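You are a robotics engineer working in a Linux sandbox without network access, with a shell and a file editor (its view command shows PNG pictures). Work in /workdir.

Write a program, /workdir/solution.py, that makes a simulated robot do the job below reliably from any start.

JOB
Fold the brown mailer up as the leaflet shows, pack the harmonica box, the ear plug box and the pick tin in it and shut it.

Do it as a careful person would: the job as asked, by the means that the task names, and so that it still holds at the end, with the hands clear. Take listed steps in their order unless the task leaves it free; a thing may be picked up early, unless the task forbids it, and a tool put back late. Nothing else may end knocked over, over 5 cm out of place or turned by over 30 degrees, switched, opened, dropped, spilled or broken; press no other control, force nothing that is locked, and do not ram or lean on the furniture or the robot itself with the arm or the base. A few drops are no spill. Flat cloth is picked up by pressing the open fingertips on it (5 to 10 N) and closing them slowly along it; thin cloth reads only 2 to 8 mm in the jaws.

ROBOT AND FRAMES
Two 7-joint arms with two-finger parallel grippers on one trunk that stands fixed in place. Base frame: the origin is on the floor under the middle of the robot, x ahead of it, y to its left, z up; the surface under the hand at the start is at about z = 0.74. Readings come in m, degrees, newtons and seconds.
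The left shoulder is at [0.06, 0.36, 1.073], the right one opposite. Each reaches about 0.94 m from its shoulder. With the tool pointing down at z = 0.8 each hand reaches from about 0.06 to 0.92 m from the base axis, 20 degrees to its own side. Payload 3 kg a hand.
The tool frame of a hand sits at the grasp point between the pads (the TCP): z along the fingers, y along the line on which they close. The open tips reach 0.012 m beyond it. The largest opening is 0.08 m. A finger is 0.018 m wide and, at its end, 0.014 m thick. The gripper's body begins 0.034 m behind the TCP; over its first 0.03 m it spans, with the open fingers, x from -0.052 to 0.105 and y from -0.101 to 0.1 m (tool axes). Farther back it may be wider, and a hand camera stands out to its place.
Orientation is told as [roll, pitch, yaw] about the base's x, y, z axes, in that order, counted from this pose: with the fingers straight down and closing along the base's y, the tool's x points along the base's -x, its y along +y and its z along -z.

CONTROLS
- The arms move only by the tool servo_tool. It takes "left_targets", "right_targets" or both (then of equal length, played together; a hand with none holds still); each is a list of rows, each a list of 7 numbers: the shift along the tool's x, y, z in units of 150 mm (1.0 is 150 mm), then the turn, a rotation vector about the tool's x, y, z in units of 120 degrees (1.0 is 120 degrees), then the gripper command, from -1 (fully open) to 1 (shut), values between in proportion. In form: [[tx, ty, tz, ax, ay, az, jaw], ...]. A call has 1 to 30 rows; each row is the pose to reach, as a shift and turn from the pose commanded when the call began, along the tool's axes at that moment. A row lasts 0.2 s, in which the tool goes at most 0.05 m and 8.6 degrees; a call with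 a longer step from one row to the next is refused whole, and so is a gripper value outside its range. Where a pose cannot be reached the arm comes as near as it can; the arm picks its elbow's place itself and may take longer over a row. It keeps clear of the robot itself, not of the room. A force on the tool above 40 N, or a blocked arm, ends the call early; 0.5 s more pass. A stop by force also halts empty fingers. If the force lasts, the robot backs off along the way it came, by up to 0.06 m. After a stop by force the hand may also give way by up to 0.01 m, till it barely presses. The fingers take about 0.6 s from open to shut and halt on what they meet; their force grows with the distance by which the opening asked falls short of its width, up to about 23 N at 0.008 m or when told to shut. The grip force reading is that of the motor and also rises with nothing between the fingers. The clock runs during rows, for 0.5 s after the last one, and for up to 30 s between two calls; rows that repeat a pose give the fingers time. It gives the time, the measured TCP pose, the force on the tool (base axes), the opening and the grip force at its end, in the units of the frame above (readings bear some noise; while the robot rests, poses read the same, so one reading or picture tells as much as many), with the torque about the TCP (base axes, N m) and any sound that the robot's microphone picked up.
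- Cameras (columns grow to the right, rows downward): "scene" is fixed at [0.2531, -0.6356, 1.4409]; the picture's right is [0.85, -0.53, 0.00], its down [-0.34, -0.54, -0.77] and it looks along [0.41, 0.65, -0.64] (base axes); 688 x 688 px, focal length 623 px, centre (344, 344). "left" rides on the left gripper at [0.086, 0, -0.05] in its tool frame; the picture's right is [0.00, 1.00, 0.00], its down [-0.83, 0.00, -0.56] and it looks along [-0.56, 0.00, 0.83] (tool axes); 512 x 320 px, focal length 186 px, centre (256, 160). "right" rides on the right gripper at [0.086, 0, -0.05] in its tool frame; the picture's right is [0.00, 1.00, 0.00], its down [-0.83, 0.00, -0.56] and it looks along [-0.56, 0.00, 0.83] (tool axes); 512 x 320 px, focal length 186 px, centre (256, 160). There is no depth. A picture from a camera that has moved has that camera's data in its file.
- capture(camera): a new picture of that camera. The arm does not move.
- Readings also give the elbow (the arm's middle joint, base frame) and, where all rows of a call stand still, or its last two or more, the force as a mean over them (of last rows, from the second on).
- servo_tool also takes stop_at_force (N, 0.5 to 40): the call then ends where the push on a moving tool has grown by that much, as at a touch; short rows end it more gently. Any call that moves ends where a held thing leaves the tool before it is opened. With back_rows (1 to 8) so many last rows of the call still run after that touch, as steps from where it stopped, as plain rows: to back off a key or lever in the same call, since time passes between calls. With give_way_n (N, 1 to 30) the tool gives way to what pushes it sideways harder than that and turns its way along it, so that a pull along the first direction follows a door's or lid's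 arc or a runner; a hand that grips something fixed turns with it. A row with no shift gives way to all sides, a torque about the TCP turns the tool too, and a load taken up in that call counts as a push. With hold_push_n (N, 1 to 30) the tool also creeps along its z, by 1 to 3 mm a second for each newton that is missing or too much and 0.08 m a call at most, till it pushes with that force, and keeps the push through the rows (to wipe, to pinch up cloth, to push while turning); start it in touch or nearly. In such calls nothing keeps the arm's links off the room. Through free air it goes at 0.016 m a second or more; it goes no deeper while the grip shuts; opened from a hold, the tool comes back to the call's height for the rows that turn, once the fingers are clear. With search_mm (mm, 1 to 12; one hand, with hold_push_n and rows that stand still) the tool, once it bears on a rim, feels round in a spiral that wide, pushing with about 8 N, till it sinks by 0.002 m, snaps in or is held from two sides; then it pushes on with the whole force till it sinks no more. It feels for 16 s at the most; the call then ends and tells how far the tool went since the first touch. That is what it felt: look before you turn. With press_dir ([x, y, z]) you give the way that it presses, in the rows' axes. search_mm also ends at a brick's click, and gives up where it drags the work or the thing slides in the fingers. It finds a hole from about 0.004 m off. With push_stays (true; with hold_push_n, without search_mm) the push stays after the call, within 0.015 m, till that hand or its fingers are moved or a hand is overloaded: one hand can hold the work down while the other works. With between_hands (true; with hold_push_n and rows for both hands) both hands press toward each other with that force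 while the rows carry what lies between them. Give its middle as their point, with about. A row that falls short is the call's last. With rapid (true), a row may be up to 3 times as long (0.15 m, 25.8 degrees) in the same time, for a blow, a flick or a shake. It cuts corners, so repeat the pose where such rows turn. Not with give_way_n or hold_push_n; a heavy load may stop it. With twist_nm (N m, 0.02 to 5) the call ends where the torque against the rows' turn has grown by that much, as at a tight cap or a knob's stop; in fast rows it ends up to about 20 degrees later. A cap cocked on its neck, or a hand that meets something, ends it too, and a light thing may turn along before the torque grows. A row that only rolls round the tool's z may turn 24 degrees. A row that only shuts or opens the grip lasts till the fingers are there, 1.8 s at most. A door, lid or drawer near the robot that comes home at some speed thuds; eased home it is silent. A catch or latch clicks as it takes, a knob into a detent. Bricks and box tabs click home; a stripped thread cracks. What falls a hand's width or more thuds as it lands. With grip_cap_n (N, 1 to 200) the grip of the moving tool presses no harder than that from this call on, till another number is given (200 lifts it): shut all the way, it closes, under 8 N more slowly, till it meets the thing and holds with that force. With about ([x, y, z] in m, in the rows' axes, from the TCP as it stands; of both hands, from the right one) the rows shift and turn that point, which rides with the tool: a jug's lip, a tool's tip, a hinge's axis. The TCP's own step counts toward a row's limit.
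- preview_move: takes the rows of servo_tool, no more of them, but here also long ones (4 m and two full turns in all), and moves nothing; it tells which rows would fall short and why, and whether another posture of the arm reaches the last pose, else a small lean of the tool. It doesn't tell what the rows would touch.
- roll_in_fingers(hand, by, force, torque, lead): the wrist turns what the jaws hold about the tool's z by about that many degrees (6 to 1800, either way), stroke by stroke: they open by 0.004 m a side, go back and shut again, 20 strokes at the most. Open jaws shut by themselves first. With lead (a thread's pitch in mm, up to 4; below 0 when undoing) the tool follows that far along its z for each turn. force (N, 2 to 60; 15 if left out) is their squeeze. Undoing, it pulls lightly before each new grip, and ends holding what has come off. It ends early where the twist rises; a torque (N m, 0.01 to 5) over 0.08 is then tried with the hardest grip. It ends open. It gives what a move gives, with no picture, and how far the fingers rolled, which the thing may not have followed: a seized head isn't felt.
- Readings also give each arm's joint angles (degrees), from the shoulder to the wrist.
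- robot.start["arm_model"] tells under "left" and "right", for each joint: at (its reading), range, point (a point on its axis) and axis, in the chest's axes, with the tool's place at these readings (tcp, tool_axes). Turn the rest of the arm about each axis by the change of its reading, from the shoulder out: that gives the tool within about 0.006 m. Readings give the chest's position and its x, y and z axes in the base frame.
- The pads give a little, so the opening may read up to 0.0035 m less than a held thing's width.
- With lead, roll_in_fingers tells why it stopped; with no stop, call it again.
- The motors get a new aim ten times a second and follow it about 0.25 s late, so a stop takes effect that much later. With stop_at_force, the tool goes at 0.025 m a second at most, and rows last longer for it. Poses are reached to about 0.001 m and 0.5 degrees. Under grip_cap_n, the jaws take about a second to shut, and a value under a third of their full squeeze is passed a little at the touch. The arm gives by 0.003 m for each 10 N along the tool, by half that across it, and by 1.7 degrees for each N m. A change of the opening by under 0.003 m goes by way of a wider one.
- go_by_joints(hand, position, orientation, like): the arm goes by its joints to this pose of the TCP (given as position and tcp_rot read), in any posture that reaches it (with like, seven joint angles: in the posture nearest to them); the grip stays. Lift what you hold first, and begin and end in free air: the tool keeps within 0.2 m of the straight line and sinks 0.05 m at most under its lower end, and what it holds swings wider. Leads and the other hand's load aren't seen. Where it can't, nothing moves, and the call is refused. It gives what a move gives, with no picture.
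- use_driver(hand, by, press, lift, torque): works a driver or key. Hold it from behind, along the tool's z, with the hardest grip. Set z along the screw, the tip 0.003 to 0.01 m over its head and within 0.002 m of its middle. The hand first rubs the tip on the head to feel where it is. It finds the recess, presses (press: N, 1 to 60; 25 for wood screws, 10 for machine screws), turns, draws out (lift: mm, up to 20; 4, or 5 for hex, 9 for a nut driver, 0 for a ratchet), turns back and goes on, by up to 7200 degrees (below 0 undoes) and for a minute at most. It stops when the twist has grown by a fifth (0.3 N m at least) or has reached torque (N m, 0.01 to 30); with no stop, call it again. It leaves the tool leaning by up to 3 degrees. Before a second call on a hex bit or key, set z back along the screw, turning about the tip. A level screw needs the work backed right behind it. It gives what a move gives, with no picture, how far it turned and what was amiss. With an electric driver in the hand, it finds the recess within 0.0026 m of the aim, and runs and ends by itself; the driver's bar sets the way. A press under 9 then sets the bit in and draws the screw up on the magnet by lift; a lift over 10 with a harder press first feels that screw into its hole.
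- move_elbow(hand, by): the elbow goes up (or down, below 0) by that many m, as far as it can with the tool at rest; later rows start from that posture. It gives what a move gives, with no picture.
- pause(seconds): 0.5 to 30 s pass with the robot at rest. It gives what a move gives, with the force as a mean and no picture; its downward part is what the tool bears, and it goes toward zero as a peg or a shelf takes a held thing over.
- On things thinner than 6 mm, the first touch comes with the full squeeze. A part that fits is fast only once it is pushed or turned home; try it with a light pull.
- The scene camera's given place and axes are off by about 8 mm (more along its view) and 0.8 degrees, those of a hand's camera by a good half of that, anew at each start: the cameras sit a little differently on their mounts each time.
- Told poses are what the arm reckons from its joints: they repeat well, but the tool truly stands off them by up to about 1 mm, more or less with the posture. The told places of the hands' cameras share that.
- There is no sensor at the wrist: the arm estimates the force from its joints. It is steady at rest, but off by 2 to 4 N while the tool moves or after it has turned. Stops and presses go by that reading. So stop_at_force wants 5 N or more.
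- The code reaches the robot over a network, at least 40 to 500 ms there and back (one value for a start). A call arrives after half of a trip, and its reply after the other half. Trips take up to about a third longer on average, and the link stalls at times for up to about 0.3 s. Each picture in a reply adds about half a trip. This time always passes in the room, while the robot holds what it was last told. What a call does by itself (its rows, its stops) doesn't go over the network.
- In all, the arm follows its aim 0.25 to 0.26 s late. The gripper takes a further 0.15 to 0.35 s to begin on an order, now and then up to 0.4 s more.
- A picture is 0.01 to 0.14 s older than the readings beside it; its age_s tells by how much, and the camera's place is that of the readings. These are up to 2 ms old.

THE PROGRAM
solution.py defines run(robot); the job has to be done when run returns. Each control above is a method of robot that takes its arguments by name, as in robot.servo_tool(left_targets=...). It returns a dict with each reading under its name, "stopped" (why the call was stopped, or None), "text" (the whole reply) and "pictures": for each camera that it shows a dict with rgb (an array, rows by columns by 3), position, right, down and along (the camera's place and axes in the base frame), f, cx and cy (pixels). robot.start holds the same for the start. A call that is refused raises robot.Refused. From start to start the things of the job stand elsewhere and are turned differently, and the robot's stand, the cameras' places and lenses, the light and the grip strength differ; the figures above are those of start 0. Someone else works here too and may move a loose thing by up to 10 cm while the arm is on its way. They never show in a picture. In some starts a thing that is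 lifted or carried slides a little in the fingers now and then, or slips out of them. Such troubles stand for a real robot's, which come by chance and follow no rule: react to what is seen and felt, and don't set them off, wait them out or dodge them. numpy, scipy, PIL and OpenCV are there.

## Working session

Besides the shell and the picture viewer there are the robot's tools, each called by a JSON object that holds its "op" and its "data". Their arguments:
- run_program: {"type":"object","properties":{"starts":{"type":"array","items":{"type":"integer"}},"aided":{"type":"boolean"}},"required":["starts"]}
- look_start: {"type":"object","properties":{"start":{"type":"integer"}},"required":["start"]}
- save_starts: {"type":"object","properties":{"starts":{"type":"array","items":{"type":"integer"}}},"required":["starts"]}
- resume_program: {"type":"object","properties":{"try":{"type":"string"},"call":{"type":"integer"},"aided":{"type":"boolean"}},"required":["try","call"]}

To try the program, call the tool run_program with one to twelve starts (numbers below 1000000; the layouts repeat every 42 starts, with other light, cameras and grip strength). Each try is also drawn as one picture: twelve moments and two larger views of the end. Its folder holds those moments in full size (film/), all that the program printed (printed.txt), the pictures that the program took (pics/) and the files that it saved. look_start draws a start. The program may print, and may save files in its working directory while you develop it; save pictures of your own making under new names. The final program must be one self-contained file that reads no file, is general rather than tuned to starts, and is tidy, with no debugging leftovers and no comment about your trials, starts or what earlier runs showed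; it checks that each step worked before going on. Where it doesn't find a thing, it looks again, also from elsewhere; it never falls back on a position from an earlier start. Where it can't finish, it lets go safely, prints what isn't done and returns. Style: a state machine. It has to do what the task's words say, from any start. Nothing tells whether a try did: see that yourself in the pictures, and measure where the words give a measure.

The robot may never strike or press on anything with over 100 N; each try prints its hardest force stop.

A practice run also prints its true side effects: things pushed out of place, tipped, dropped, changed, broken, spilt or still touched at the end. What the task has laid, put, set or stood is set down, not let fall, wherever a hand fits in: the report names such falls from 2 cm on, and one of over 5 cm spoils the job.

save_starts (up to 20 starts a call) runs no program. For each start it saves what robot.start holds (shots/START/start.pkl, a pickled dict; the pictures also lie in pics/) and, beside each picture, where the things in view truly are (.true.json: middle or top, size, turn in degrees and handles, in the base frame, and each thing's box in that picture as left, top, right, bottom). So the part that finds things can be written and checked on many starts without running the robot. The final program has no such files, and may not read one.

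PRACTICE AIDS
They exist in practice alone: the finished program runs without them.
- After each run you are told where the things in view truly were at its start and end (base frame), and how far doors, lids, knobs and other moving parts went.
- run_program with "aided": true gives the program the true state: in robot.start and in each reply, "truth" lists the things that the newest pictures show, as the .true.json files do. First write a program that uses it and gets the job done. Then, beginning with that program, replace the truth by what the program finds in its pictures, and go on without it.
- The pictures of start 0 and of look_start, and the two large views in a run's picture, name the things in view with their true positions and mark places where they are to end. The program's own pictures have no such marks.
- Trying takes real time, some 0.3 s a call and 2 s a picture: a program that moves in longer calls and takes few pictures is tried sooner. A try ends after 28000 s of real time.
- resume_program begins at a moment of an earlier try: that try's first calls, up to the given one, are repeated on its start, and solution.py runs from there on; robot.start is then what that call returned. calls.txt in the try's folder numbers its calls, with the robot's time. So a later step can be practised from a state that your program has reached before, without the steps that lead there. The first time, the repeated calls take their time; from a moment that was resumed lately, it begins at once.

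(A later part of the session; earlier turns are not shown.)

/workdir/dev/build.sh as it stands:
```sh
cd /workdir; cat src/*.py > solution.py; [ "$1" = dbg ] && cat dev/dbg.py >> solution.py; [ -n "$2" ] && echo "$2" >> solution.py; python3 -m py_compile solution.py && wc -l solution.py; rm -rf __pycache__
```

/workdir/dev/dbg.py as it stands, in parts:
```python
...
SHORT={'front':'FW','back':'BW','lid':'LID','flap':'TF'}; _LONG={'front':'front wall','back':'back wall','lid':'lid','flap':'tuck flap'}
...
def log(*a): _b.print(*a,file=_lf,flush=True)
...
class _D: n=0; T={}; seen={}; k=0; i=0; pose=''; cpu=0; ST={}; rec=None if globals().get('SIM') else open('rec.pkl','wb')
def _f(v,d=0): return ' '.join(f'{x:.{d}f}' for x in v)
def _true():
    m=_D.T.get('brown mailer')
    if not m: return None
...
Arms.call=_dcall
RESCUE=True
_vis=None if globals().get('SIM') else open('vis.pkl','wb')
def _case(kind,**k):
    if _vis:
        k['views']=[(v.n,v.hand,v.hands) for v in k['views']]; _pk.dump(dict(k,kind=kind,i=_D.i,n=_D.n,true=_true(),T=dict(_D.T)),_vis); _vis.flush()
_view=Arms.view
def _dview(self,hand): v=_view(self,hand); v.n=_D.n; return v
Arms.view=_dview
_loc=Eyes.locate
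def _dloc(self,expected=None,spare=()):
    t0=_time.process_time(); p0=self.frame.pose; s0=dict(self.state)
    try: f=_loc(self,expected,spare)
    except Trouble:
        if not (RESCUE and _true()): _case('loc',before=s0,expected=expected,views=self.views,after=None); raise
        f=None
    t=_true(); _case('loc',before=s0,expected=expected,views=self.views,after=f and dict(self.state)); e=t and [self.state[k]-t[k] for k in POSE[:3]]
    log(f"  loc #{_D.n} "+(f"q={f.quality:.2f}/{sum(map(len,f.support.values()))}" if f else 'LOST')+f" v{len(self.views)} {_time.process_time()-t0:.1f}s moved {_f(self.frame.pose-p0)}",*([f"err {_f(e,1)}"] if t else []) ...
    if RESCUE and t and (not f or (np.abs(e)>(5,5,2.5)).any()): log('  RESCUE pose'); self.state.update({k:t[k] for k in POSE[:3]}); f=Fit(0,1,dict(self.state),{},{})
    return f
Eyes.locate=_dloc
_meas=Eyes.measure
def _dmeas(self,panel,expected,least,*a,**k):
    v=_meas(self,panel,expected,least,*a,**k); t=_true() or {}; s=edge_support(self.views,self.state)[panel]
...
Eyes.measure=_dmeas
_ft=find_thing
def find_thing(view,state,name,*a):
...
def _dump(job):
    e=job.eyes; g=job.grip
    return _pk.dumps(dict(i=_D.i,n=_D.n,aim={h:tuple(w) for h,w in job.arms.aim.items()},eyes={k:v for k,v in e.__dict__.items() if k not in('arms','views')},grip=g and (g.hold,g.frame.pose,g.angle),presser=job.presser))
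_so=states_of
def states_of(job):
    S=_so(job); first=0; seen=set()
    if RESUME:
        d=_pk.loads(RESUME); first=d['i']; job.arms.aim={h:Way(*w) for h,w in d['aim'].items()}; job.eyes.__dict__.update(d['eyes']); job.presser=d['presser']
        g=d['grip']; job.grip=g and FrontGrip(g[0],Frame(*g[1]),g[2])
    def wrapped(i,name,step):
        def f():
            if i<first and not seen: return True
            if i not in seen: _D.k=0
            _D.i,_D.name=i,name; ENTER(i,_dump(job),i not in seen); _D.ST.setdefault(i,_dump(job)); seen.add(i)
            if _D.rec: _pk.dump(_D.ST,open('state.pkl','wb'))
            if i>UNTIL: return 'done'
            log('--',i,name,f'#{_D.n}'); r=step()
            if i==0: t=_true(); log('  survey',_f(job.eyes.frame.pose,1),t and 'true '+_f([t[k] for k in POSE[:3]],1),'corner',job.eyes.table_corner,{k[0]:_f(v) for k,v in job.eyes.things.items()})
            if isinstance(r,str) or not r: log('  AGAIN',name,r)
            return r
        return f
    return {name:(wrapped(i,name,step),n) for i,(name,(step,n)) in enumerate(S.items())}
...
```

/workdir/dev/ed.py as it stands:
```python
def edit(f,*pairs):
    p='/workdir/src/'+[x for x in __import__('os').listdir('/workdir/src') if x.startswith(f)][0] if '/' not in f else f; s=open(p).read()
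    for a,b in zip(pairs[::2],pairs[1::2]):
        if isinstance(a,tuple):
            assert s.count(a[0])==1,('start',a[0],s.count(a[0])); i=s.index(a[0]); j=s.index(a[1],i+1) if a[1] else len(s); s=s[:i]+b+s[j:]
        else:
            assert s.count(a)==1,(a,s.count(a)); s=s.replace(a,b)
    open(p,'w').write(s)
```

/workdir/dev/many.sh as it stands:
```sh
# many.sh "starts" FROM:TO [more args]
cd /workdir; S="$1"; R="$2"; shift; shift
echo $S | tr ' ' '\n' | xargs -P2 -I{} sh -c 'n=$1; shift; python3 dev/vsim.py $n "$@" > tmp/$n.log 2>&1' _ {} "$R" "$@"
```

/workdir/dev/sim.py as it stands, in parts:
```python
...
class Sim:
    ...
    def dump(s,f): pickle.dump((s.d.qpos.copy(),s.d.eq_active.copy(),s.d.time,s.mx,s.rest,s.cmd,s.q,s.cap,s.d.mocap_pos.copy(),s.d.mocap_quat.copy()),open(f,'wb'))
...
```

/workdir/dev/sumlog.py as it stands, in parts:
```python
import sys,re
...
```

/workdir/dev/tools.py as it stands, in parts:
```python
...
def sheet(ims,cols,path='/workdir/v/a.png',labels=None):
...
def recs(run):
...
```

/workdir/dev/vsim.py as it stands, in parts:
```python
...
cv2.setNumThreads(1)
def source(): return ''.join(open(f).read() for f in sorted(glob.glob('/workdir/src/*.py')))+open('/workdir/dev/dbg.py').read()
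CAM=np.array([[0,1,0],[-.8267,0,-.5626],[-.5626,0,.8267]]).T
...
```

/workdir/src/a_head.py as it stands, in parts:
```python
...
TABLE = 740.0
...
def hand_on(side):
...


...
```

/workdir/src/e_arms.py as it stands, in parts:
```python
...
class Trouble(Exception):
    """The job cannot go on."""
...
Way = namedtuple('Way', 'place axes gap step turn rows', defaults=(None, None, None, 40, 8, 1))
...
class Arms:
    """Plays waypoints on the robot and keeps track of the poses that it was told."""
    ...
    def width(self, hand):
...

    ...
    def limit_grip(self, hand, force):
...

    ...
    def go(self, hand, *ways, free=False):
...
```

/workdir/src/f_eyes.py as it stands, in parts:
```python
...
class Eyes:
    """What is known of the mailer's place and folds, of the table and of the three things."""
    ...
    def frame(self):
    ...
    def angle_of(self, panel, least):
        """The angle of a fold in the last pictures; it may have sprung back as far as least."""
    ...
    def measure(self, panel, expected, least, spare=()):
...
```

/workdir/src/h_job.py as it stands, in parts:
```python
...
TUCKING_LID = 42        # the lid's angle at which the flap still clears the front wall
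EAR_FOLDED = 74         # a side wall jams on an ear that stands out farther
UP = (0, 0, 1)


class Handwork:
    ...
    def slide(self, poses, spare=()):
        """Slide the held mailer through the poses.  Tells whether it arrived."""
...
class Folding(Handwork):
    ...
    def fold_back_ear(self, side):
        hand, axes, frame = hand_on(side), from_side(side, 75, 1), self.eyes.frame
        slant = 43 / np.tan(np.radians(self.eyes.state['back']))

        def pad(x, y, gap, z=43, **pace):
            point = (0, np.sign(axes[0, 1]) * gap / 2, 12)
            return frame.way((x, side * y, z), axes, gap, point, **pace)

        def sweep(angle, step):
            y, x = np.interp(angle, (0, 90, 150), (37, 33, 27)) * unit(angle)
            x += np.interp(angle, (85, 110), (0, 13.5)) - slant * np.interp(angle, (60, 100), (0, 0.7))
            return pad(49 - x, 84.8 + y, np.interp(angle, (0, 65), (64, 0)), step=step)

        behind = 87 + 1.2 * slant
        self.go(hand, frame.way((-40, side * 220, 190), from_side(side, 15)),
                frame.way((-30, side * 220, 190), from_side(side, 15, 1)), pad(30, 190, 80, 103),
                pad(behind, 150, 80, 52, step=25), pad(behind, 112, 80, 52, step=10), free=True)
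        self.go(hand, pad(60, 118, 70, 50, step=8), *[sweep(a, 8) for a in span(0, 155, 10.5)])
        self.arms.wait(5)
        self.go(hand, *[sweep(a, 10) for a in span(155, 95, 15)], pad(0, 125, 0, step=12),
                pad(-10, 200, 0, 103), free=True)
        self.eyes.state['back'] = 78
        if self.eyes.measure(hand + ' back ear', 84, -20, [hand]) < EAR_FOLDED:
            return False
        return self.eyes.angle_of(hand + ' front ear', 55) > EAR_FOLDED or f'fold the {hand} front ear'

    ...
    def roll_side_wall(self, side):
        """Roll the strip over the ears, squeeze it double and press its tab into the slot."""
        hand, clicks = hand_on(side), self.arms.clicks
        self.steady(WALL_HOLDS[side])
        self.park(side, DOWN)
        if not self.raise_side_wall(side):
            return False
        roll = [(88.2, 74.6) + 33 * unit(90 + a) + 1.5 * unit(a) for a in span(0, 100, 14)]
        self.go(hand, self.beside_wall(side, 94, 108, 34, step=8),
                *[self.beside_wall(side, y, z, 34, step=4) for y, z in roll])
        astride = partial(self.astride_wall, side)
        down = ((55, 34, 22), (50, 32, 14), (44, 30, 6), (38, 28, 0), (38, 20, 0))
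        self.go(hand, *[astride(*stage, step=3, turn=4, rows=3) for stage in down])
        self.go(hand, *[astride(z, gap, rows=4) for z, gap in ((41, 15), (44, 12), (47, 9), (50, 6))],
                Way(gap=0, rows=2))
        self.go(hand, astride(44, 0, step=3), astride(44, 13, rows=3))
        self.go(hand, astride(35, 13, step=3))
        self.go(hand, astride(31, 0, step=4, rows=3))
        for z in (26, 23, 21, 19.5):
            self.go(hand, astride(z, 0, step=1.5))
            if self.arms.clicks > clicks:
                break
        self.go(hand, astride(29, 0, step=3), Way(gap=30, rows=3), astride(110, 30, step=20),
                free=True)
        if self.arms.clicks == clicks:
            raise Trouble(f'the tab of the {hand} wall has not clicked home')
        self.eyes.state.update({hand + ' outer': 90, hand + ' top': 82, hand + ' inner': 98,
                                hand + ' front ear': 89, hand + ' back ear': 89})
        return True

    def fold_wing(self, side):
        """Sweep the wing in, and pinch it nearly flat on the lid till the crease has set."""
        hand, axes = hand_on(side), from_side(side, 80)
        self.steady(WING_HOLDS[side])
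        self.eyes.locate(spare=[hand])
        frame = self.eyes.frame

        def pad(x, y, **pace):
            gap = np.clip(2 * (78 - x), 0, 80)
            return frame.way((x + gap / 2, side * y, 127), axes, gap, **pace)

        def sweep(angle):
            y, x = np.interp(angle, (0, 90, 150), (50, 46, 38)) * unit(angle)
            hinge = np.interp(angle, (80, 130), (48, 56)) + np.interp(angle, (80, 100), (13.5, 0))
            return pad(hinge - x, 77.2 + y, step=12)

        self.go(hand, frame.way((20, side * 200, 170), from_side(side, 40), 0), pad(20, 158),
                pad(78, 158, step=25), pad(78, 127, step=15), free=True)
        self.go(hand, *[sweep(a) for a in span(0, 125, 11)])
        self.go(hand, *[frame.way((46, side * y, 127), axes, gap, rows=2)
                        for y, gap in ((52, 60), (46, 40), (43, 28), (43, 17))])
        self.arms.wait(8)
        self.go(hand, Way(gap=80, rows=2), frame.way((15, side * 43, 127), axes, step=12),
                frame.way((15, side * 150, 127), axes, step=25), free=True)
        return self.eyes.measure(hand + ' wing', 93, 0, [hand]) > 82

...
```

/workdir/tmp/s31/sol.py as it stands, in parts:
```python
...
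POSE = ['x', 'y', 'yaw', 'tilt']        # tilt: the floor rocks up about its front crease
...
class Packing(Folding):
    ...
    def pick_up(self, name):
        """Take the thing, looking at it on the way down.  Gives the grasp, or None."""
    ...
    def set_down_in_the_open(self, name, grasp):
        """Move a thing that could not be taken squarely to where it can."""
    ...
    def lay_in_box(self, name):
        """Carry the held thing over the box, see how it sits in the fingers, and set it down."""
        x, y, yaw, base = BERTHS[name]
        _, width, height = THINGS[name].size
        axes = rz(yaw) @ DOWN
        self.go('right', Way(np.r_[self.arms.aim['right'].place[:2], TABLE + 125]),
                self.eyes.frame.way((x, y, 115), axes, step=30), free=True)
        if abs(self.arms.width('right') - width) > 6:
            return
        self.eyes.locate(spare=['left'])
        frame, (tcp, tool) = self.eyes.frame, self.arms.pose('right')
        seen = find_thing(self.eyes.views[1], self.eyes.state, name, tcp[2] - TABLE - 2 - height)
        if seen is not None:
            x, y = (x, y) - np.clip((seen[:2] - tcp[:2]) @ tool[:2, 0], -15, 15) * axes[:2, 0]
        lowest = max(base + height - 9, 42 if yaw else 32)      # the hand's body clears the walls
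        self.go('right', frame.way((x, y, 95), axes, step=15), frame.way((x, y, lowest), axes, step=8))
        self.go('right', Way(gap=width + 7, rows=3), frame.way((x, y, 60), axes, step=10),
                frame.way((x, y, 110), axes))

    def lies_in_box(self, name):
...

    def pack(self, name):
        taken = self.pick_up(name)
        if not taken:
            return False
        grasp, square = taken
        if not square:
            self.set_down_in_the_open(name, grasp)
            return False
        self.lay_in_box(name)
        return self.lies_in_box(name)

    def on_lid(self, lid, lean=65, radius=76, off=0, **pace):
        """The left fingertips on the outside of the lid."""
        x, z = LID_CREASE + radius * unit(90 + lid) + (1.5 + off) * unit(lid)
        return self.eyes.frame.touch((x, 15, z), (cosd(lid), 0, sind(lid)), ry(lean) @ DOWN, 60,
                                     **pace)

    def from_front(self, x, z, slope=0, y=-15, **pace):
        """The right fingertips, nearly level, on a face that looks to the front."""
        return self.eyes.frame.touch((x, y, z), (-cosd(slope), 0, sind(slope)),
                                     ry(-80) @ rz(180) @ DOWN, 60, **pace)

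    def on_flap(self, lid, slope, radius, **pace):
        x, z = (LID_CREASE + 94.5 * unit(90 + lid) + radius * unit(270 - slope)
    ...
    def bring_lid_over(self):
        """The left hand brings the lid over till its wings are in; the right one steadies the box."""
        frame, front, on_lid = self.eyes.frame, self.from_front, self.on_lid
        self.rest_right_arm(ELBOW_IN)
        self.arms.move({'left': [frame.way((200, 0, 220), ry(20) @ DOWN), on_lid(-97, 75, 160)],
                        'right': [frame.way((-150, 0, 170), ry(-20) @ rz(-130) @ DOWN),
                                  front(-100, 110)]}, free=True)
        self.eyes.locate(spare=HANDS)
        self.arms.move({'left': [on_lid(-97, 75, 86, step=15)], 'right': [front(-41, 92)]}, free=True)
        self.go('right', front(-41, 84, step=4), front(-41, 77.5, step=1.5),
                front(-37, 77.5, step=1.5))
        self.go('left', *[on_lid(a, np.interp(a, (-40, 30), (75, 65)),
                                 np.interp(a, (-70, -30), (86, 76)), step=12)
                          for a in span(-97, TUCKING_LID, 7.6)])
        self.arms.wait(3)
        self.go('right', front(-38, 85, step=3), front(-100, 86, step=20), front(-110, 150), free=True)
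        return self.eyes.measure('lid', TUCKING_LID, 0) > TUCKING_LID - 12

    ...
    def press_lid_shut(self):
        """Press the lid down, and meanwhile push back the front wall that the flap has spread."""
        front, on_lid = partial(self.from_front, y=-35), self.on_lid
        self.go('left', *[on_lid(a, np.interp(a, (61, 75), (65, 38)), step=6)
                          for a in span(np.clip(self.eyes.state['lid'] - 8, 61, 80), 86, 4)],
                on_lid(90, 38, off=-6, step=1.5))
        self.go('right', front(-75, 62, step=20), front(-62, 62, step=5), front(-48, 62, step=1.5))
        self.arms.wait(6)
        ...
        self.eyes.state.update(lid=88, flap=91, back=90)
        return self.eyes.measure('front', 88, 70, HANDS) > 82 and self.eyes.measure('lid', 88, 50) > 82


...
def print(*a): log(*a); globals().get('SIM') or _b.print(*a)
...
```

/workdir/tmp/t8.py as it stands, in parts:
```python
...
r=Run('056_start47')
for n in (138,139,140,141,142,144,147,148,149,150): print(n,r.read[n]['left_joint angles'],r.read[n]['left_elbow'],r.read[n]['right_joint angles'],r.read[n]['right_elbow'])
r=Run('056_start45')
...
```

```bash
cd /workdir && for s in 45 47 48 68 73; do echo == $s; grep -E "^  1[45]\.(1[0-9]|2[0-9])|Stopped" runs/056_start$s/log.txt | cut -c1-150 | tail -22; done; grep -n "slant\|behind" dev/m055.py | head
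```

```text
== 45
  14.17 #136 t=350 L9[-5 3 18] r3[4 -0 11] 
  14.18 #137 t=352 L30 r3[3 -1 12] LT=90 LI=90
  15.10 #149 t=378 l3 R0  | 489 343 0 15
  15.11 #150 t=380 L3[-3 -2 14] r0 RO=16 RT=11 RI=10 | 489 337 0 0
  15.12 #151 t=384 l3[-2 -2 13] R34 RFE=89 RBE=89 RO=85 RT=7 RI=6 | 489 338 0 0
  15.13 #152 t=386 L3[-4 0 12] r34 FW=90
  15.14 #155 t=392 l3[-2 0 11] R34 RO=90 RT=98 RI=13 | 490 338 0 0
  15.15 #156 t=396 l3 R23 RT=86 RI=74 | 490 340 1 0 NOTE stopped in row 16 (right hand): the held thing left the tool
  15.16 #157 t=399 L3[-1 4 15] R21 RT=93 RI=70 | 491 340 0 0
  15.17 #158 t=405 l3[-1 3 17] R9[-1 -2 -8] RT=74 RI=106 | 491 339 0 1
  15.18 #159 t=407 l3[0 1 14] R14 RI=100 | 491 339 0 0
  15.19 #160 t=408 l3[1 1 13] R14  | 491 338 0 0
  15.20 #161 t=409 l3[1 2 12] R9[-0 -7 13] RT=69 RI=111 | 491 339 0 0
  15.21 #162 t=411 l3[1 3 13] R9[-3 -10 22] 
  15.22 #163 t=412 l3[2 3 12] R9[-5 -12 28] 
  15.23 #164 t=413 l3[1 3 12] R9[-7 -14 33] 
  15.24 #165 t=414 l3[2 3 12] R9[-7 -14 34] 
  15.25 #166 t=417 l3[-1 2 13] R30 
Stopped at "roll in the right wall": the tab of the right wall has not clicked home.
  15.26 #167 t=421 L51 r30 
  15.27 #168 t=424 L60 r30 
  15.28 #169 t=428 l60 R40 
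== 47
  14.10 #172 t=414 L34 r3[-1 -2 11] LFE=90 LO=90 LT=99 LI=21
  14.11 #173 t=418 L34 r3 LT=92 LI=61 NOTE stopped in row 16 (left hand): the held thing left the tool
  14.12 #174 t=420 L17 R3[1 -1 14] LT=80 LI=87
  14.13 #175 t=423 L23 r3 LT=74 LI=92 | 473 357 0 1 NOTE stopped in row 8 (left hand): the held thing left the tool
  14.14 #176 t=424 L20 R3 LT=70 LI=108 | 474 356 0 1 NOTE stopped in row 4 (left hand): the held thing left the tool
  14.15 #177 t=428 L9 R3[1 -1 14] LI=111 | 473 358 0 2
  14.16 #178 t=431 L14 r3[4 1 14] LT=73 LI=99 | 473 357 0 0
  14.17 #179 t=432 L13 r3  | 473 356 0 0 NOTE stopped in row 2 (left hand): the held thing left the tool
  14.18 #180 t=434 L9 R3[2 1 11] LI=110
  14.19 #181 t=435 L9[-3 -3 8] r3[2 1 11] LT=70
  14.20 #182 t=436 L9[-6 -3 24] r3[3 2 11] 
  14.21 #183 t=437 L9[-9 -3 35] r3[3 3 10] 
  14.22 #184 t=438 L9 r3  | 474 356 0 0 NOTE stopped in row 2 (left hand): the force on the tool passed its limit at 40 N 
  14.23 #185 t=441 L9 R3  NOTE stopped in row 11 (left hand): the force on the tool passed its limit at 42 N 
  14.24 #186 t=444 L9[-0 0 7] R3[3 4 6] LT=72 | 475 357 0 0 NOTE stopped in row 11 (left hand): the force on the tool passed its limit at 43 N 
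Stopped at "roll in the left wall": a hand is blocked.
  14.25 #187 t=447 l9 R50 FW=87
  14.26 #188 t=453 L19 r50 FW=79
  14.27 #189 t=456 l19 R60 LI=105
== 48
  14.14 #137 t=406 L14 r3[-2 -2 11] LI=102 | 448 150 11 0
  14.15 #138 t=408 L9[-2 3 10] r3[-1 -4 10] LI=109 | 448 149 11 0
  14.16 #139 t=409 L9[-5 5 24] r3[-1 -3 10] 
  14.17 #140 t=411 L9[-7 6 30] r3[-0 -2 9] LT=81 LI=99 NOTE heard: click
  14.18 #141 t=414 L30 r3[0 -3 10] LT=86 LI=93
  15.10 #153 t=444 l3 R0 RT=-1 | 447 156 11 15
  15.11 #154 t=447 L3[2 0 15] r0 RO=14 RT=12 RI=11 | 449 151 11 0
  15.12 #155 t=451 l3[1 -0 17] R34 RO=6 | 449 150 11 0
  15.13 #156 t=453 L3[-0 -0 18] r34 FW=89
  15.14 #159 t=457 L3[1 -1 18] r34  | 449 150 11 3
  15.15 #160 t=459 L3[1 -0 16] r34  | 449 150 11 2
  15.16 #161 t=461 l3[2 -1 15] R34  | 449 150 11 1
  15.17 #162 t=463 l3[1 -0 16] R0 RT=22 RI=2
  15.18 #163 t=466 L3 r0 FW=86 | 447 155 11 15
  15.19 #164 t=468 l3 R0 RO=-2 RT=55 RI=13 | 445 162 11 8
  15.20 #165 t=470 L3[-1 4 16] r0 RT=33 RI=5 | 448 152 12 0
  15.21 #166 t=475 l3[-1 4 16] R34 RFE=85 RO=60 RT=50 RI=11 | 449 152 11 0
  15.22 #167 t=476 L3[-2 3 17] r34 FW=90
Stopped at "roll in the right wall": it did not work in 2 tries.
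  15.23 #170 t=483 L50 r34  | 448 157 11 0
  15.24 #171 t=487 L60 r34 RFE=82 RO=30 RT=26 RI=3 | 438 238 10 0
  15.25 #172 t=491 l60 R44 
== 68
  14.20 #138 t=356 L9[-8 -1 32] r3[0 1 10] 
  14.21 #139 t=359 L30 r3[-1 -0 10] LT=84 LI=96 NOTE heard: click
  15.10 #151 t=385 l3 R0 RO=-2 | 476 227 -1 16
  15.11 #152 t=387 L3[-4 2 17] r0 RO=16 RT=10 RI=9 | 476 222 -1 0
  15.12 #153 t=392 l3[-3 0 18] R34 RFE=88 RO=84 RI=6
  15.13 #154 t=393 L3[-4 3 17] r34 FW=90
  15.14 #157 t=399 l3[-4 1 15] R34 RBE=90 RO=90 RT=99 RI=17
  15.15 #158 t=404 l3[-5 3 15] R20 RT=97 RI=66 | 477 223 0 0
  15.16 #159 t=407 l3 R11 RT=69 RI=106 | 477 222 -1 0 NOTE stopped in row 11 (right hand): the held thing left the tool
  15.17 #160 t=411 L3[-5 6 14] R9 RI=111 | 476 221 -1 0
  15.18 #161 t=413 l3[-6 8 23] R10 RT=74 RI=107 | 477 222 -1 0
  15.19 #162 t=416 l3[-3 4 13] R14 RT=69 | 478 222 -1 0
  15.20 #163 t=417 l3[-0 5 13] R9[-1 -4 7] RI=110 | 479 223 -1 0
  15.21 #164 t=419 l3[-1 5 12] R9[-4 -7 18] 
  15.22 #165 t=420 l3[-0 5 12] R9[-5 -8 24]  | 479 223 0 0
  15.23 #166 t=421 l3[0 5 12] R9[-6 -9 28] 
  15.24 #167 t=422 l3[0 5 11] R9[-8 -10 32] 
  15.25 #168 t=426 l3[-1 4 12] R30  | 478 222 -1 0
Stopped at "roll in the right wall": the tab of the right wall has not clicked home.
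  15.26 #169 t=429 L50 r30 
  15.27 #170 t=432 L60 r30 
  15.28 #171 t=436 l60 R40 
== 73
Stopped at "turn the blank to the robot": a pose is out of reach.
109:        A.go(h,s.way((170,240,190),rz(-40)@R0),s.way((190,200,150),ry(10)@Y),s.way((180,20,62),ry(15)@Y),free=True); log(A,'behind')
121:        A.go(h,s.way((-40,sd*220,190),side(sd,15,-1)),s.way((-30,sd*220,190),side(sd,15,1)),Q(30,190,64,60),Q(x0,y0+35,64,v=25),Q(x0,y0-5,64,v=10),free=True); log(A,'behind',h[0])
178:        A.go(h,s.way((20,sd*200,170),side(sd,40,-1),gap=80),Q(88,170),Q(88,127,v=15),free=True); log(A,'behind',h[0]); s.peek()
```

```bash
cd /workdir && cat dev/rp.py dev/hook.py dev/ov.py dev/tools.py | cut -c1-260
```

```text
# replay the recorded looks of real runs through the present Eyes
from vc import *
import vt
from multiprocessing import Pool
class FakeArms:
    def __init__(s): s.q=[]; s.aim={h:Way(np.zeros(3),DOWN,0) for h in HANDS}
    def move(s,*a,**k): pass
    go=move
    def view(s,hand):
        v=next((v for v in s.q if v.hand==hand),None)
        if v is None: return s.last[hand]
        s.q.remove(v); s.__dict__.setdefault('last',{})[hand]=v; return v
def nominal(c,k,st):
    """what the job would have set before this look"""
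    i=c['i']; e=dict(c['expected'] or {}); u={}
    return e,u
def replay(name):
    r=Run(name); A=FakeArms(); E=Eyes(A); A.q=[r.view(n) for n in r.caps if n<r.locs()[0]['views'][0][0]]
    while A.q: assert E.survey((0,0,0))
    out=[]; prev=None; cnt=Counter(); C=r.cases
    for j,c in enumerate(C):
        if c['kind']=='thing':
            t=c['T'].get(c['name']); p=find_thing(r.views(c)[0],E.state,c['name'],*c['args'])
            out.append((name,c['i'],'thing',c['name'],None if p is None else np.r_[p[:2]-np.array(t['centre'][:2])*1000,wrap(p[2]-t['yaw'],0,180)])); continue
        if c['kind']!='loc': continue
        m=C[j+1] if j+1<len(C) and C[j+1]['kind']=='meas' else None
        if prev:
            for k in POSE+NAMES[1:]:
                if abs(c['before'][k]-prev[k])>1e-6 and not ('ear' in k and c['before'][k]>110): E.state[k]=c['before'][k]
        prev=(m or c)['after'] or c['before']; k=cnt[c['i']]; cnt[c['i']]+=1
        A.q=r.views(c); st,stale=r.true([v[0] for v in c['views']]); t0=time.process_time()
        try: f=HOOK(E,c,m,k)
        except Trouble: out.append((name,c['i'],'LOST')); E.state.update({k:st[k] for k in POSE[:3]}); continue
        out.append((name,c['i'],'loc',np.array([E.state[k]-st[k] for k in POSE[:3]]+[E.q,time.process_time()-t0]),{k:E.state[k]-st[k] for k in ['back','front']+list(c['expected'] or []) if k not in stale},m and (m['panel'],E.state[m['panel']]),np.array([E.stat
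    return out
_l=Eyes.locate
def _loc(s,*a,**k): f=_l(s,*a,**k); s.q=f.quality; return f
Eyes.locate=_loc
def HOOK(E,c,m,k):
    exec(open('/workdir/dev/hook.py').read(),{**globals(),**locals()})
if __name__=='__main__':
    for a in sys.argv[1:]:
        if '=' in a: exec(a,vt.__dict__); exec(a)
    with Pool(2) as p: O=sum(p.map(replay,RUNS),[])
    pickle.dump(O,open('/workdir/tmp/rp.pkl','wb')); L=[o for o in O if o[2]=='loc']
    if '-v' in sys.argv:
        for i in sorted({o[1] for o in L}):
            v=np.array([o[3] for o in L if o[1]==i]); ang={}
            for o in L:
                if o[1]==i:
                    for k,e in o[4].items(): ang[k]=max(ang.get(k,0),e,key=abs)
            print(i,len(v),'mean',v.mean(0)[:2].round(1),'max',abs(v).max(0)[:3].round(1),f'q{v[:,3].min():.2f} {v[:,4].max():.1f}s',*[f'{k}:{e:.0f}' for k,e in ang.items() if abs(e)>3],'|',*[f'{o[5][1]:.0f}' for o in L if o[1]==i and o[5]])
        print(*[o[4].round(1) if o[4] is not None else None for o in O if o[2]=='thing'])
    v=np.array([o[3] for o in L if o[1]!=7]); print('rms',np.sqrt((v**2).mean(0)),'max',abs(v).max(0),'n>2:',(abs(v[:,:2]).max(1)>2).sum(),'of',len(v),[o[:2] for o in O if o[2]=='LOST'])
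i=c['i']; S=E.state; p=m and m['panel']
if i==8: S.update({'front':63,'left back ear':-19,'right back ear':-19})
if p and 'front ear' in p: S['back']=71
if p and 'back ear' in p: S['back']=78
if p and 'outer' in p: h=p.split()[0]; S.update({'back':85,h+' top':9,h+' inner':6,h+' front ear':89,h+' back ear':89})
for h in HANDS:
    if S[h+' top']==82: S.update({h+' top':88,h+' inner':92})
if i==23 and m: S.update(back=90,flap=70)
if m: E.measure(m['panel'],m['expected'],m['least'],['left'])
else: E.locate(c['expected'],['left']); E.state['tilt']=0.
# overlays: ov.py 47:8:0 51:10:0 ...
from vc import *
O=[o for o in pickle.load(open('/workdir/tmp/rp.pkl','rb')) if o[2]=='loc']; ims=[]; lab=[]
for a in sys.argv[1:]:
    s,i,k=a.split(':'); o=[o for o in O if o[0].endswith('t'+s) and o[1]==int(i)][int(k)]; r=Run(o[0])
    for n in o[8][:2]: ims.append(overlay(r.view(n),o[7],1.4)); lab.append(f'{a} {r.view(n).hand} {o[3][:4].round(1)}')
sheet(ims,2,labels=lab)
import pickle,json,glob,numpy as np,cv2
from PIL import Image
def proj(pic,P):
    d=np.asarray(P,float)-pic['position']; z=d@pic['along']
    return np.stack([pic['cx']+pic['f']*(d@pic['right'])/z,pic['cy']+pic['f']*(d@pic['down'])/z],-1),z
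def ortho(pic,c,a,xr,yr,res,z=0.743):
    xs=np.arange(xr[1],xr[0],-res); ys=np.arange(yr[1],yr[0],-res)
    X,Y=np.meshgrid(xs,ys,indexing='ij')
    P=np.stack([c[0]+np.cos(a)*X-np.sin(a)*Y,c[1]+np.sin(a)*X+np.cos(a)*Y,0*X+z],-1)
    uv,d=proj(pic,P); uv[d<0]=-9
    return cv2.remap(pic['rgb'],(uv[...,0]-.5).astype('f4'),(uv[...,1]-.5).astype('f4'),cv2.INTER_CUBIC)
def truth(s):
    T={}
    for f in glob.glob(f'/workdir/shots/{s}/pics/*.true.json'):
        for t in json.load(open(f))['things']: T[t['name']]=t
    return T
def start(s): return pickle.load(open(f'/workdir/shots/{s}/start.pkl','rb'))
def loadpic(path):
    p={k:(np.array(v) if isinstance(v,list) else v) for k,v in json.load(open(path[:-4]+'.json')).items()}
    p['rgb']=np.array(Image.open(path).convert('RGB')); return p
def sheet(ims,cols,path='/workdir/v/a.png',labels=None):
    h=max(i.shape[0] for i in ims); w=max(i.shape[1] for i in ims)
    rows=-(-len(ims)//cols); out=np.zeros((rows*h,cols*w,3),'u1')
    for k,i in enumerate(ims):
        i=np.ascontiguousarray(i).copy()
        if labels: cv2.putText(i,str(labels[k]),(3,14),0,0.5,(0,0,0),3); cv2.putText(i,str(labels[k]),(3,14),0,0.5,(255,255,0),1)
        out[k//cols*h:k//cols*h+i.shape[0],k%cols*w:k%cols*w+i.shape[1]]=i
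    Image.fromarray(out).save(path)
def recs(run):
    out=[]
    with open(run+'/rec.pkl','rb') as f:
        while True:
            try: out.append(pickle.load(f))
            except EOFError: return out
def lastrun(k=-1): return sorted(glob.glob('/workdir/runs/*'),key=lambda s:int(s.split('/')[-1].split('_')[0]))[k]
```

```bash
cd /workdir && cat > tmp/e1.py <<'EOF'
from ed import edit
edit('h_',
("        self.go(hand, astride(44, 0, step=3), astride(44, 13, rows=3))", "    def fold_wing"),
'''        self.press_tab_home(side, clicks)
        self.go(hand, astride(33, 0, step=3), Way(gap=30, rows=3), astride(110, 30, step=20),
                free=True)
        self.arms.limit_grip(hand, FULL_GRIP)
        if self.arms.clicks == clicks:
            raise Trouble(f'the tab of the {hand} wall has not clicked home')
        self.eyes.state.update({hand + ' outer': 90, hand + ' top': 88, hand + ' inner': 92,
                                hand + ' front ear': 89, hand + ' back ear': 89})
        return True

    def press_tab_home(self, side, clicks):
        """The palm presses on the doubled wall, pinched so lightly that its halves can slide."""
        hand, astride = hand_on(side), partial(self.astride_wall, side)
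        for force in (10, 6, 14, 10):
            self.arms.limit_grip(hand, force)
            self.go(hand, Way(gap=0), astride(35, 0, step=3))
            for z in (28, 25, 22.5):
                self.go(hand, astride(z, 0, step=1.5))
                if self.arms.clicks > clicks:
                    return
            self.go(hand, astride(36, 0, step=3), Way(gap=14, rows=3))

''',
"        slant = 43 / np.tan(np.radians(self.eyes.state['back']))\n", "",
"            x += np.interp(angle, (85, 110), (0, 13.5)) - slant * np.interp(angle, (60, 100), (0, 0.7))\n",
"            x += np.interp(angle, (85, 110), (0, 13.5))\n",
"        behind = 87 + 1.2 * slant\n", "",
"pad(behind, 150, 80, 52, step=25), pad(behind, 112, 80, 52, step=10)", "pad(91, 150, 80, 52, step=25), pad(91, 112, 80, 52, step=10)",
"UP = (0, 0, 1)\n", "FULL_GRIP = 200\nUP = (0, 0, 1)\n",
)
edit('i_',
"        return self.eyes.measure('lid', TUCKING_LID, 0) > TUCKING_LID - 12",
"        self.eyes.state.update(back=90, flap=70)\n        return self.eyes.measure('lid', TUCKING_LID, 0) > TUCKING_LID - 12",
"self.eyes.measure('lid', 88, 50) > 82", "self.eyes.angle_of('lid', 50) > 82",
"""        if abs(self.arms.width('right') - width) > 6:
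            return
""","""        if abs(self.arms.width('right') - width) > 6:
            return
""",
("    def pack(self, name):", "    def on_lid"),
'''    def pack(self, name):
        taken = self.pick_up(name)
        if not taken:
            return False
        grasp, square = taken
        if square:
            self.lay_in_box(name)
        else:
            self.set_down_in_the_open(name, grasp)
        self.grasp = None
        return square and self.lies_in_box(name)

    def let_go(self):
        """A thing still in the hand goes back to where it was taken."""
        if self.grasp and self.arms.aim['right'].gap == 0 and self.arms.width('right') > 10:
            place, axes = self.grasp[:2]
            with suppress(Trouble):
                self.go('right', Way(np.r_[self.arms.aim['right'].place[:2], TABLE + 125], step=15),
                        Way(np.r_[place[:2], TABLE + 125], axes), Way(place + (0, 0, 10), step=15),
                        Way(place, step=3))
        super().let_go()

''')
edit('/workdir/dev/dbg.py',
("RESCUE=True\n","_ft=find_thing"),
'''_vis=None if globals().get('SIM') else open('vis.pkl','wb')
def _case(kind,**k):
    if _vis:
        k['views']=[(v.n,v.hand,v.hands) for v in k['views']]; _pk.dump(dict(k,kind=kind,i=_D.i,n=_D.n,true=_true(),T=dict(_D.T)),_vis); _vis.flush()
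_view=Arms.view
def _dview(self,hand): v=_view(self,hand); v.n=_D.n; return v
Arms.view=_dview
_srch=Eyes.search
def _dsrch(self,expected,spreads):
    t0=_time.process_time(); f=_srch(self,expected,spreads)
    t=_true(); _case('search',before=dict(self.state),expected=expected,spreads=spreads,views=self.views,after=dict(f.state),q=f.quality); e=t and [f.state[k]-t[k] for k in POSE[:3]]
    log(f"  loc #{_D.n} q={f.quality:.2f} v{len(self.views)} {_time.process_time()-t0:.1f}s moved {_f([f.state[k]-self.state[k] for k in POSE[:3]])}",*([f"err {_f(e,1)}"] if t else []))
    return f
Eyes.search=_dsrch
_ang=Eyes.angle_of
def _dang(self,panel,least):
    s0=dict(self.state); v=_ang(self,panel,least); t=_true() or {}
    log(f"  meas {SHORT[panel]}={v:.0f} true {t.get(panel,np.nan):.0f}"); _case('angle',panel=panel,least=least,views=self.views,before=s0,after=dict(self.state))
    return v
Eyes.angle_of=_dang
''',
"grip=g and (g.hold,g.frame.pose,g.angle),presser=job.presser))","grip=g and (g.hold,g.frame.pose,g.angle),presser=job.presser,work_place=job.work_place))",
"job.presser=d['presser']","job.presser=d['presser']; job.work_place=d['work_place']")
EOF
dev/py tmp/e1.py && sh dev/build.sh dbg && (time timeout 560 sh dev/many.sh "10 31" :) 2>&1 | tail -3; python3 dev/sumlog.py 10 31 | cut -c1-1500; tail -3 tmp/10.log tmp/31.log | cut -c1-200
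```

```text
1648 solution.py
real	1m0.285s
user	1m54.620s
sys	0m0.260s
10 TF~l.body:17@7.8 | loc #61 q=0.11 v2 1.1s moved -11 10 -0 err 64.1 16.6 -17.3 loc #64 q=0.12 v3 27.5s moved -14 116 17 err 60.2 123.8 0.0 Stopped at "raise the back wall": the mailer is not to be seen. FW=61 BW=54 LID=-1 TF=-0
31 TF~l.body:13@7.8 | loc #74 q=0.09 v2 1.1s moved -0 1 -0 err 62.5 4.3 -15.6 loc #77 q=0.17 v3 26.2s moved -71 -4 10 err -8.0 0.0 -5.5 Stopped at "raise the back wall": the mailer is not to be seen. FW=61 BW=55 LID=-1 TF=0tail: option used in invalid context -- 3
```

```bash
cd /workdir && grep -A16 "^-- 7" tmp/10.log | cut -c1-220; for s in 45 47 48 68; do grep -A13 "^-- 7" runs/056_start$s/log.txt | cut -c1-120; done
```

```text
-- 7 raise the back wall #49
  7.1 #50 t=84 L-2 r3 
  7.2 #51 t=88 L-2 r3 BW=47 LID=3 LW~l.body:0 TF~l.rootp:3
  7.3 #52 t=90 l-2 R50 BW=44 | 489 263 -0 2
  7.4 #53 t=92 l-2 R56 
  7.5 #54 t=95 l-2 R56[1 -0 22] FW=61 | 489 262 -1 2 TF~l.rootp:1 TF~l.tipp:1
  loc #56 q=0.42 v2 0.9s moved -2 -2 -0 err -0.7 -0.3 0.7
  7.6 #57 t=100 L-2 r56[0 1 22] BW=129 LID=6 | 460 265 7 0 TF~l.tipp:2 TF~l.rootp:3 LID~l.tipp:1
  7.7 #58 t=101 l-2 r56[-0 3 18] BW=122 | 438 264 12 0 LID~l.tipp:1
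  7.8 #59 t=106 L-2 r56[0 3 20] BW=54 LID=-1 | 413 255 17 0 LID~l.tipp:2 TF~l.rootp:5 TF~l.body:17
  loc #61 q=0.11 v2 1.1s moved -11 10 -0 err 64.1 16.6 -17.3
  7.9 #62 t=106 L-2 r56[-0 2 20]  | 414 255 17 0
  7.10 #64 t=107 L-2 r56[-0 1 22]  | 414 254 17 0
  loc #64 q=0.12 v3 27.5s moved -14 116 17 err 60.2 123.8 0.0
Stopped at "raise the back wall": the mailer is not to be seen.
Not done: raise the back wall, set the back wall, fold the right front ear, fold the right back ear, fold the left front ear, fold the left back ear, straighten the back wall, roll in the left wall, roll in the right wal
  7.11 #65 t=110 L8 r56[0 1 18]  | 416 254 17 0
-- 7 raise the back wall #47
  7.1 #48 t=112 L0 r3  | 497 341 0 0
  7.2 #49 t=117 L0 r3 FW=74 BW=38 | 497 341 -1 7
  7.3 #50 t=120 l0 R51 FW=67 | 492 337 -2 5
  7.4 #51 t=124 l0 R56  | 491 336 -2 5
  7.5 #52 t=127 l0 R56[2 -3 19]  | 487 335 -2 2
  loc #54 q=0.35/463 v2 0.8s moved -8 -6 -2 err 1.3 2.1 0.2
  7.6 #55 t=134 L0 r56[2 -4 20] LID=8 | 487 335 -2 0
  7.7 #56 t=138 l0 r56[3 -3 20] 
  7.8 #57 t=142 L0 r56[3 -3 20] BW=73
  loc #59 q=0.58/692 v2 0.3s moved -1 -2 0 err 0.3 0.6 0.6
  meas BW=74 (38/58) true 73
-- 8 set the back wall #59
  8.1 #60 t=150 L0 r56[3 -3 20] LID=1
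-- 7 raise the back wall #82
  7.1 #83 t=182 L0 r3 
  7.2 #84 t=187 L0 r3 FW=73 BW=37 | 484 358 -1 8
  7.3 #85 t=190 l0 R50 FW=67 | 479 354 -2 6
  7.4 #86 t=192 l0 R56  | 478 353 -2 5
  7.5 #87 t=195 l0 R56[2 -3 20]  | 473 353 -1 3
  loc #89 q=0.37/516 v2 0.8s moved -10 -6 -2 err 1.9 0.1 -0.7
  7.6 #90 t=202 L0 r56[2 -3 20] LID=8 | 473 353 -1 0
  7.7 #91 t=206 l0 r56[2 -3 20] 
  7.8 #92 t=210 L0 r56[1 -4 21] BW=73
  loc #94 q=0.62/718 v2 0.3s moved -1 1 1 err 0.9 0.9 -0.2
  meas BW=74 (40/58) true 73
-- 8 set the back wall #94
  8.1 #95 t=218 L0 r56[1 -2 20] LID=1
-- 7 raise the back wall #47
  7.1 #48 t=128 L0 r3 
  7.2 #49 t=133 L0 r3 FW=74 BW=38 | 491 160 -1 7
  7.3 #50 t=136 l0 R50 FW=68 | 488 157 -2 6
  7.4 #51 t=139 l0 R56  | 486 156 -2 4
  7.5 #52 t=142 l0 R56[-2 -2 23]  | 481 155 -1 3
  loc #54 q=0.34/478 v2 0.8s moved -8 -8 0 err 2.0 -0.0 2.0
  7.6 #55 t=149 L0 r56 BW=101 LID=4 TF=-6 | 446 149 10 0 NOTE stopped in row 21 (right hand): the force on the tool pass
  7.7 #56 t=153 L0 R56[-1 -2 23] 
  7.8 #57 t=157 l0 r56[-1 -2 23] 
  7.9 #58 t=162 L0 r56[-2 -3 23] BW=61
  7.10 #61 t=166 L0 r56[-2 -3 22] LID=1
  7.11 #63 t=169 L0 r56[-1 -2 23] 
  loc #63 q=0.52/1340 v3 10.4s moved -36 -6 9 err 1.2 -0.1 0.0
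-- 7 raise the back wall #47
  7.1 #48 t=112 L0 r3  | 484 226 0 0
  7.2 #49 t=117 L0 r3 FW=74 BW=37 | 484 226 0 8
  7.3 #50 t=120 l0 R50 FW=66 | 479 222 -2 6
  7.4 #51 t=122 l0 R56  | 477 221 -2 5
  7.5 #52 t=125 l0 R56[-1 -3 21] BW=40 | 474 220 -1 3
  loc #54 q=0.36/495 v2 0.8s moved -9 -7 -1 err -2.4 0.0 0.2
  7.6 #55 t=133 L0[7 3 1] r56[-0 -3 21] LID=9 | 473 220 -1 0
  7.7 #56 t=136 l0[6 3 2] r56[-0 -2 21] 
  7.8 #57 t=141 L0 r56[-0 -4 21] BW=74
  loc #59 q=0.57/720 v2 0.3s moved 1 0 -1 err -0.1 0.3 -0.3
  meas BW=74 (40/61) true 74
-- 8 set the back wall #59
  8.1 #60 t=150 L0 r56[-1 -2 20] LID=1
```

```bash
cd /workdir && ls runs/056_start48 | head -20; grep -n "self.press('right'" -B3 -A8 runs/056_start48/*.py | cut -c1-160 | head -50
```

```text
calls.txt
film
film.png
log.txt
pics
printed.txt
rec.pkl
solution.py
state.pkl
vis.pkl
1103-                self.under_lid(max(angle + 3, 45), axes, radius=195, step=15), free=True)
1104-        if not self.presser:
1105-            self.release_front()
1106:            self.press('right', -6, -196, from_side(RIGHT, 10), 56, 9)
1107-            self.eyes.locate({'back': 40, 'tilt': 2})
1108-            self.eyes.state['tilt'] = 0.0
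1109-        self.go('left', *[self.under_lid(a, axes, radius=np.interp(a, (30, 90), (195, 183)), step=20)
1110-                          for a in span(48, 142, 8)])
1111-        self.arms.wait(3)
1112-        self.go('left', *[self.under_lid(a, axes, step=30) for a in span(142, 66, 10)],
1113-                self.under_lid(66, axes, 200), free=True)
1114-        return self.eyes.measure('back', 73, 20, ['left']) > 55
```

```bash
cd /workdir && ls runs/056_start48/film; cat > tmp/q.py <<'EOF'
from tools import *
for s in (45,47,48,51,68):
    R=recs(f'/workdir/runs/056_start{s}')
    n=[55,90,55,55,55][(45,47,48,51,68).index(s)]
    for k in (n-3,n,n+1):
        r=R[k][2]; print(s,k,R[k][0],r['t'],'LF',r['left_wrist_force'],'RF',r['right_wrist_force'],'RM',r['right_moment'],r['right_joint angles'])
EOF
dev/py tmp/q.py; git -C /workdir log --oneline 2>/dev/null | head -3; ls -t v | head -5; ls -t tmp | head -20
```

```text
00_0s.png
01_26s.png
02_45s.png
03_73s.png
04_95s.png
05_128s.png
06_162s.png
07_226s.png
08_273s.png
09_345s.png
10_404s.png
11_491s.png
45 52 servo_tool 126.7 LF [0.5, 1.0, 3.2] RF [2.3, -3.2, 19.0] RM [-0.17, 0.69, 0.0] [-92.1, -58.4, 136.5, 98.8, 67.9, 44.1, -82.2]
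45 55 servo_tool 133.9 LF [0.6, 1.6, 3.1] RF [2.4, -3.5, 19.8] RM [-0.21, 0.72, 0.0] [-92.1, -58.4, 136.5, 98.8, 67.9, 44.1, -82.2]
45 56 pause 137.6 LF [-0.4, 1.3, 3.5] RF [2.6, -3.3, 19.5] RM [-0.17, 0.73, 0.0] [-92.1, -58.4, 136.5, 98.8, 67.9, 44.1, -82.2]
47 87 servo_tool 195.3 LF [0.3, 2.1, 4.0] RF [2.5, -3.0, 19.8] RM [-0.41, 0.46, 0.4] [-91.8, -58.2, 137.9, 97.7, 66.5, 43.2, -79.6]
47 90 servo_tool 202.0 LF [1.2, 1.0, 4.2] RF [1.9, -2.8, 19.7] RM [-0.4, 0.25, 0.34] [-91.8, -58.3, 137.9, 97.7, 66.5, 43.2, -79.7]
47 91 pause 205.5 LF [0.9, 1.0, 4.8] RF [2.0, -2.8, 19.8] RM [-0.44, 0.28, 0.29] [-91.8, -58.3, 137.9, 97.7, 66.5, 43.2, -79.7]
48 52 servo_tool 141.7 LF [-3.5, -1.3, 2.1] RF [-1.9, -2.2, 22.9] RM [0.22, 0.06, 0.24] [-95.4, -45.3, 135.7, 124.1, 75.6, 37.1, -107.3]
48 55 servo_tool 149.0 LF [-3.8, 1.3, 4.6] RF [-1.7, -0.9, 1.0] RM [0.17, 0.04, 0.03] [-95.2, -45.2, 135.5, 124.2, 75.2, 37.3, -108.0]
48 56 servo_tool 152.6 LF [-2.9, 0.9, 3.8] RF [-0.6, -1.9, 23.1] RM [-0.02, 0.12, 0.22] [-95.2, -45.3, 135.6, 124.2, 75.8, 37.2, -108.0]
51 52 servo_tool 126.6 LF [3.0, -1.1, -0.5] RF [-2.9, -4.8, 18.8] RM [0.48, -0.18, 0.26] [-97.8, -55.9, 135.2, 104.9, 70.2, 44.3, -94.0]
51 55 servo_tool 133.9 LF [3.3, -0.1, 2.3] RF [-3.8, -3.9, 18.6] RM [0.38, -0.29, 0.21] [-97.8, -55.9, 135.2, 104.9, 70.2, 44.4, -94.0]
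51 56 pause 137.7 LF [3.1, -1.0, 1.4] RF [-4.0, -4.6, 19.3] RM [0.41, -0.27, 0.21] [-97.8, -55.9, 135.2, 104.9, 70.2, 44.4, -94.0]
68 52 servo_tool 125.3 LF [5.1, 3.2, 2.8] RF [-0.8, -3.0, 21.1] RM [-0.11, -0.06, 0.01] [-87.2, -51.7, 131.5, 118.3, 78.5, 41.9, -99.6]
68 55 servo_tool 132.7 LF [7.0, 3.0, 1.4] RF [-0.3, -2.7, 21.0] RM [-0.06, 0.04, -0.05] [-87.2, -51.7, 131.5, 118.3, 78.5, 41.9, -99.6]
68 56 pause 136.4 LF [6.3, 2.8, 1.8] RF [-0.3, -2.5, 21.0] RM [-0.03, 0.03, -0.02] [-87.2, -51.7, 131.5, 118.3, 78.5, 41.9, -99.6]
a.png
b.png
q.py
31.log
10.log
e1.py
t8.py
rp.pkl
t7.py
t6.py
t5.py
t4.py
t3.py
oracle.pkl
t2.py
t1.py
5.log
9.log
3.log
s31
b.txt
a.txt
```

```bash
cd /workdir && ls runs/056_start48/pics | sed -n 30,70p | tr '\n' ' '; cat > tmp/q.py <<'EOF'
from tools import *
import glob
fs=['/workdir/runs/056_start48/film/06_162s.png']
ims=[np.array(Image.open(f).convert('RGB')) for f in fs]
print([i.shape for i in ims])
sheet(ims,1)
EOF
dev/py tmp/q.py; sed -n 50,62p runs/056_start48/calls.txt | cut -c1-150
```

```text
039_left.png 040_right.json 040_right.png 049_left.json 049_left.png 050_right.json 050_right.png 063_left.json 063_left.png 064_right.json 064_right.png 072_left.json 072_left.png 073_right.json 073_right.png 080_left.json 080_left.png 081_right.json 081_right.png 083_left.json 083_left.png 092_left.json 092_left.png 093_right.json 093_right.png 096_left.json 096_left.png 097_right.json 097_right.png 103_left.json 103_left.png 104_right.json 104_right.png 110_left.json 110_left.png 111_right.json 111_right.png 120_left.json 120_left.png 121_right.json 121_right.png [(400, 640, 3)]
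50 135.8 s servo_tool
51 138.6 s servo_tool
52 141.7 s servo_tool
53 142.2 s capture
54 142.9 s capture
55 149.0 s servo_tool
56 152.6 s servo_tool
57 156.6 s pause
58 161.8 s servo_tool
59 162.2 s capture
60 163.0 s capture
61 166.2 s servo_tool
62 166.7 s capture
```

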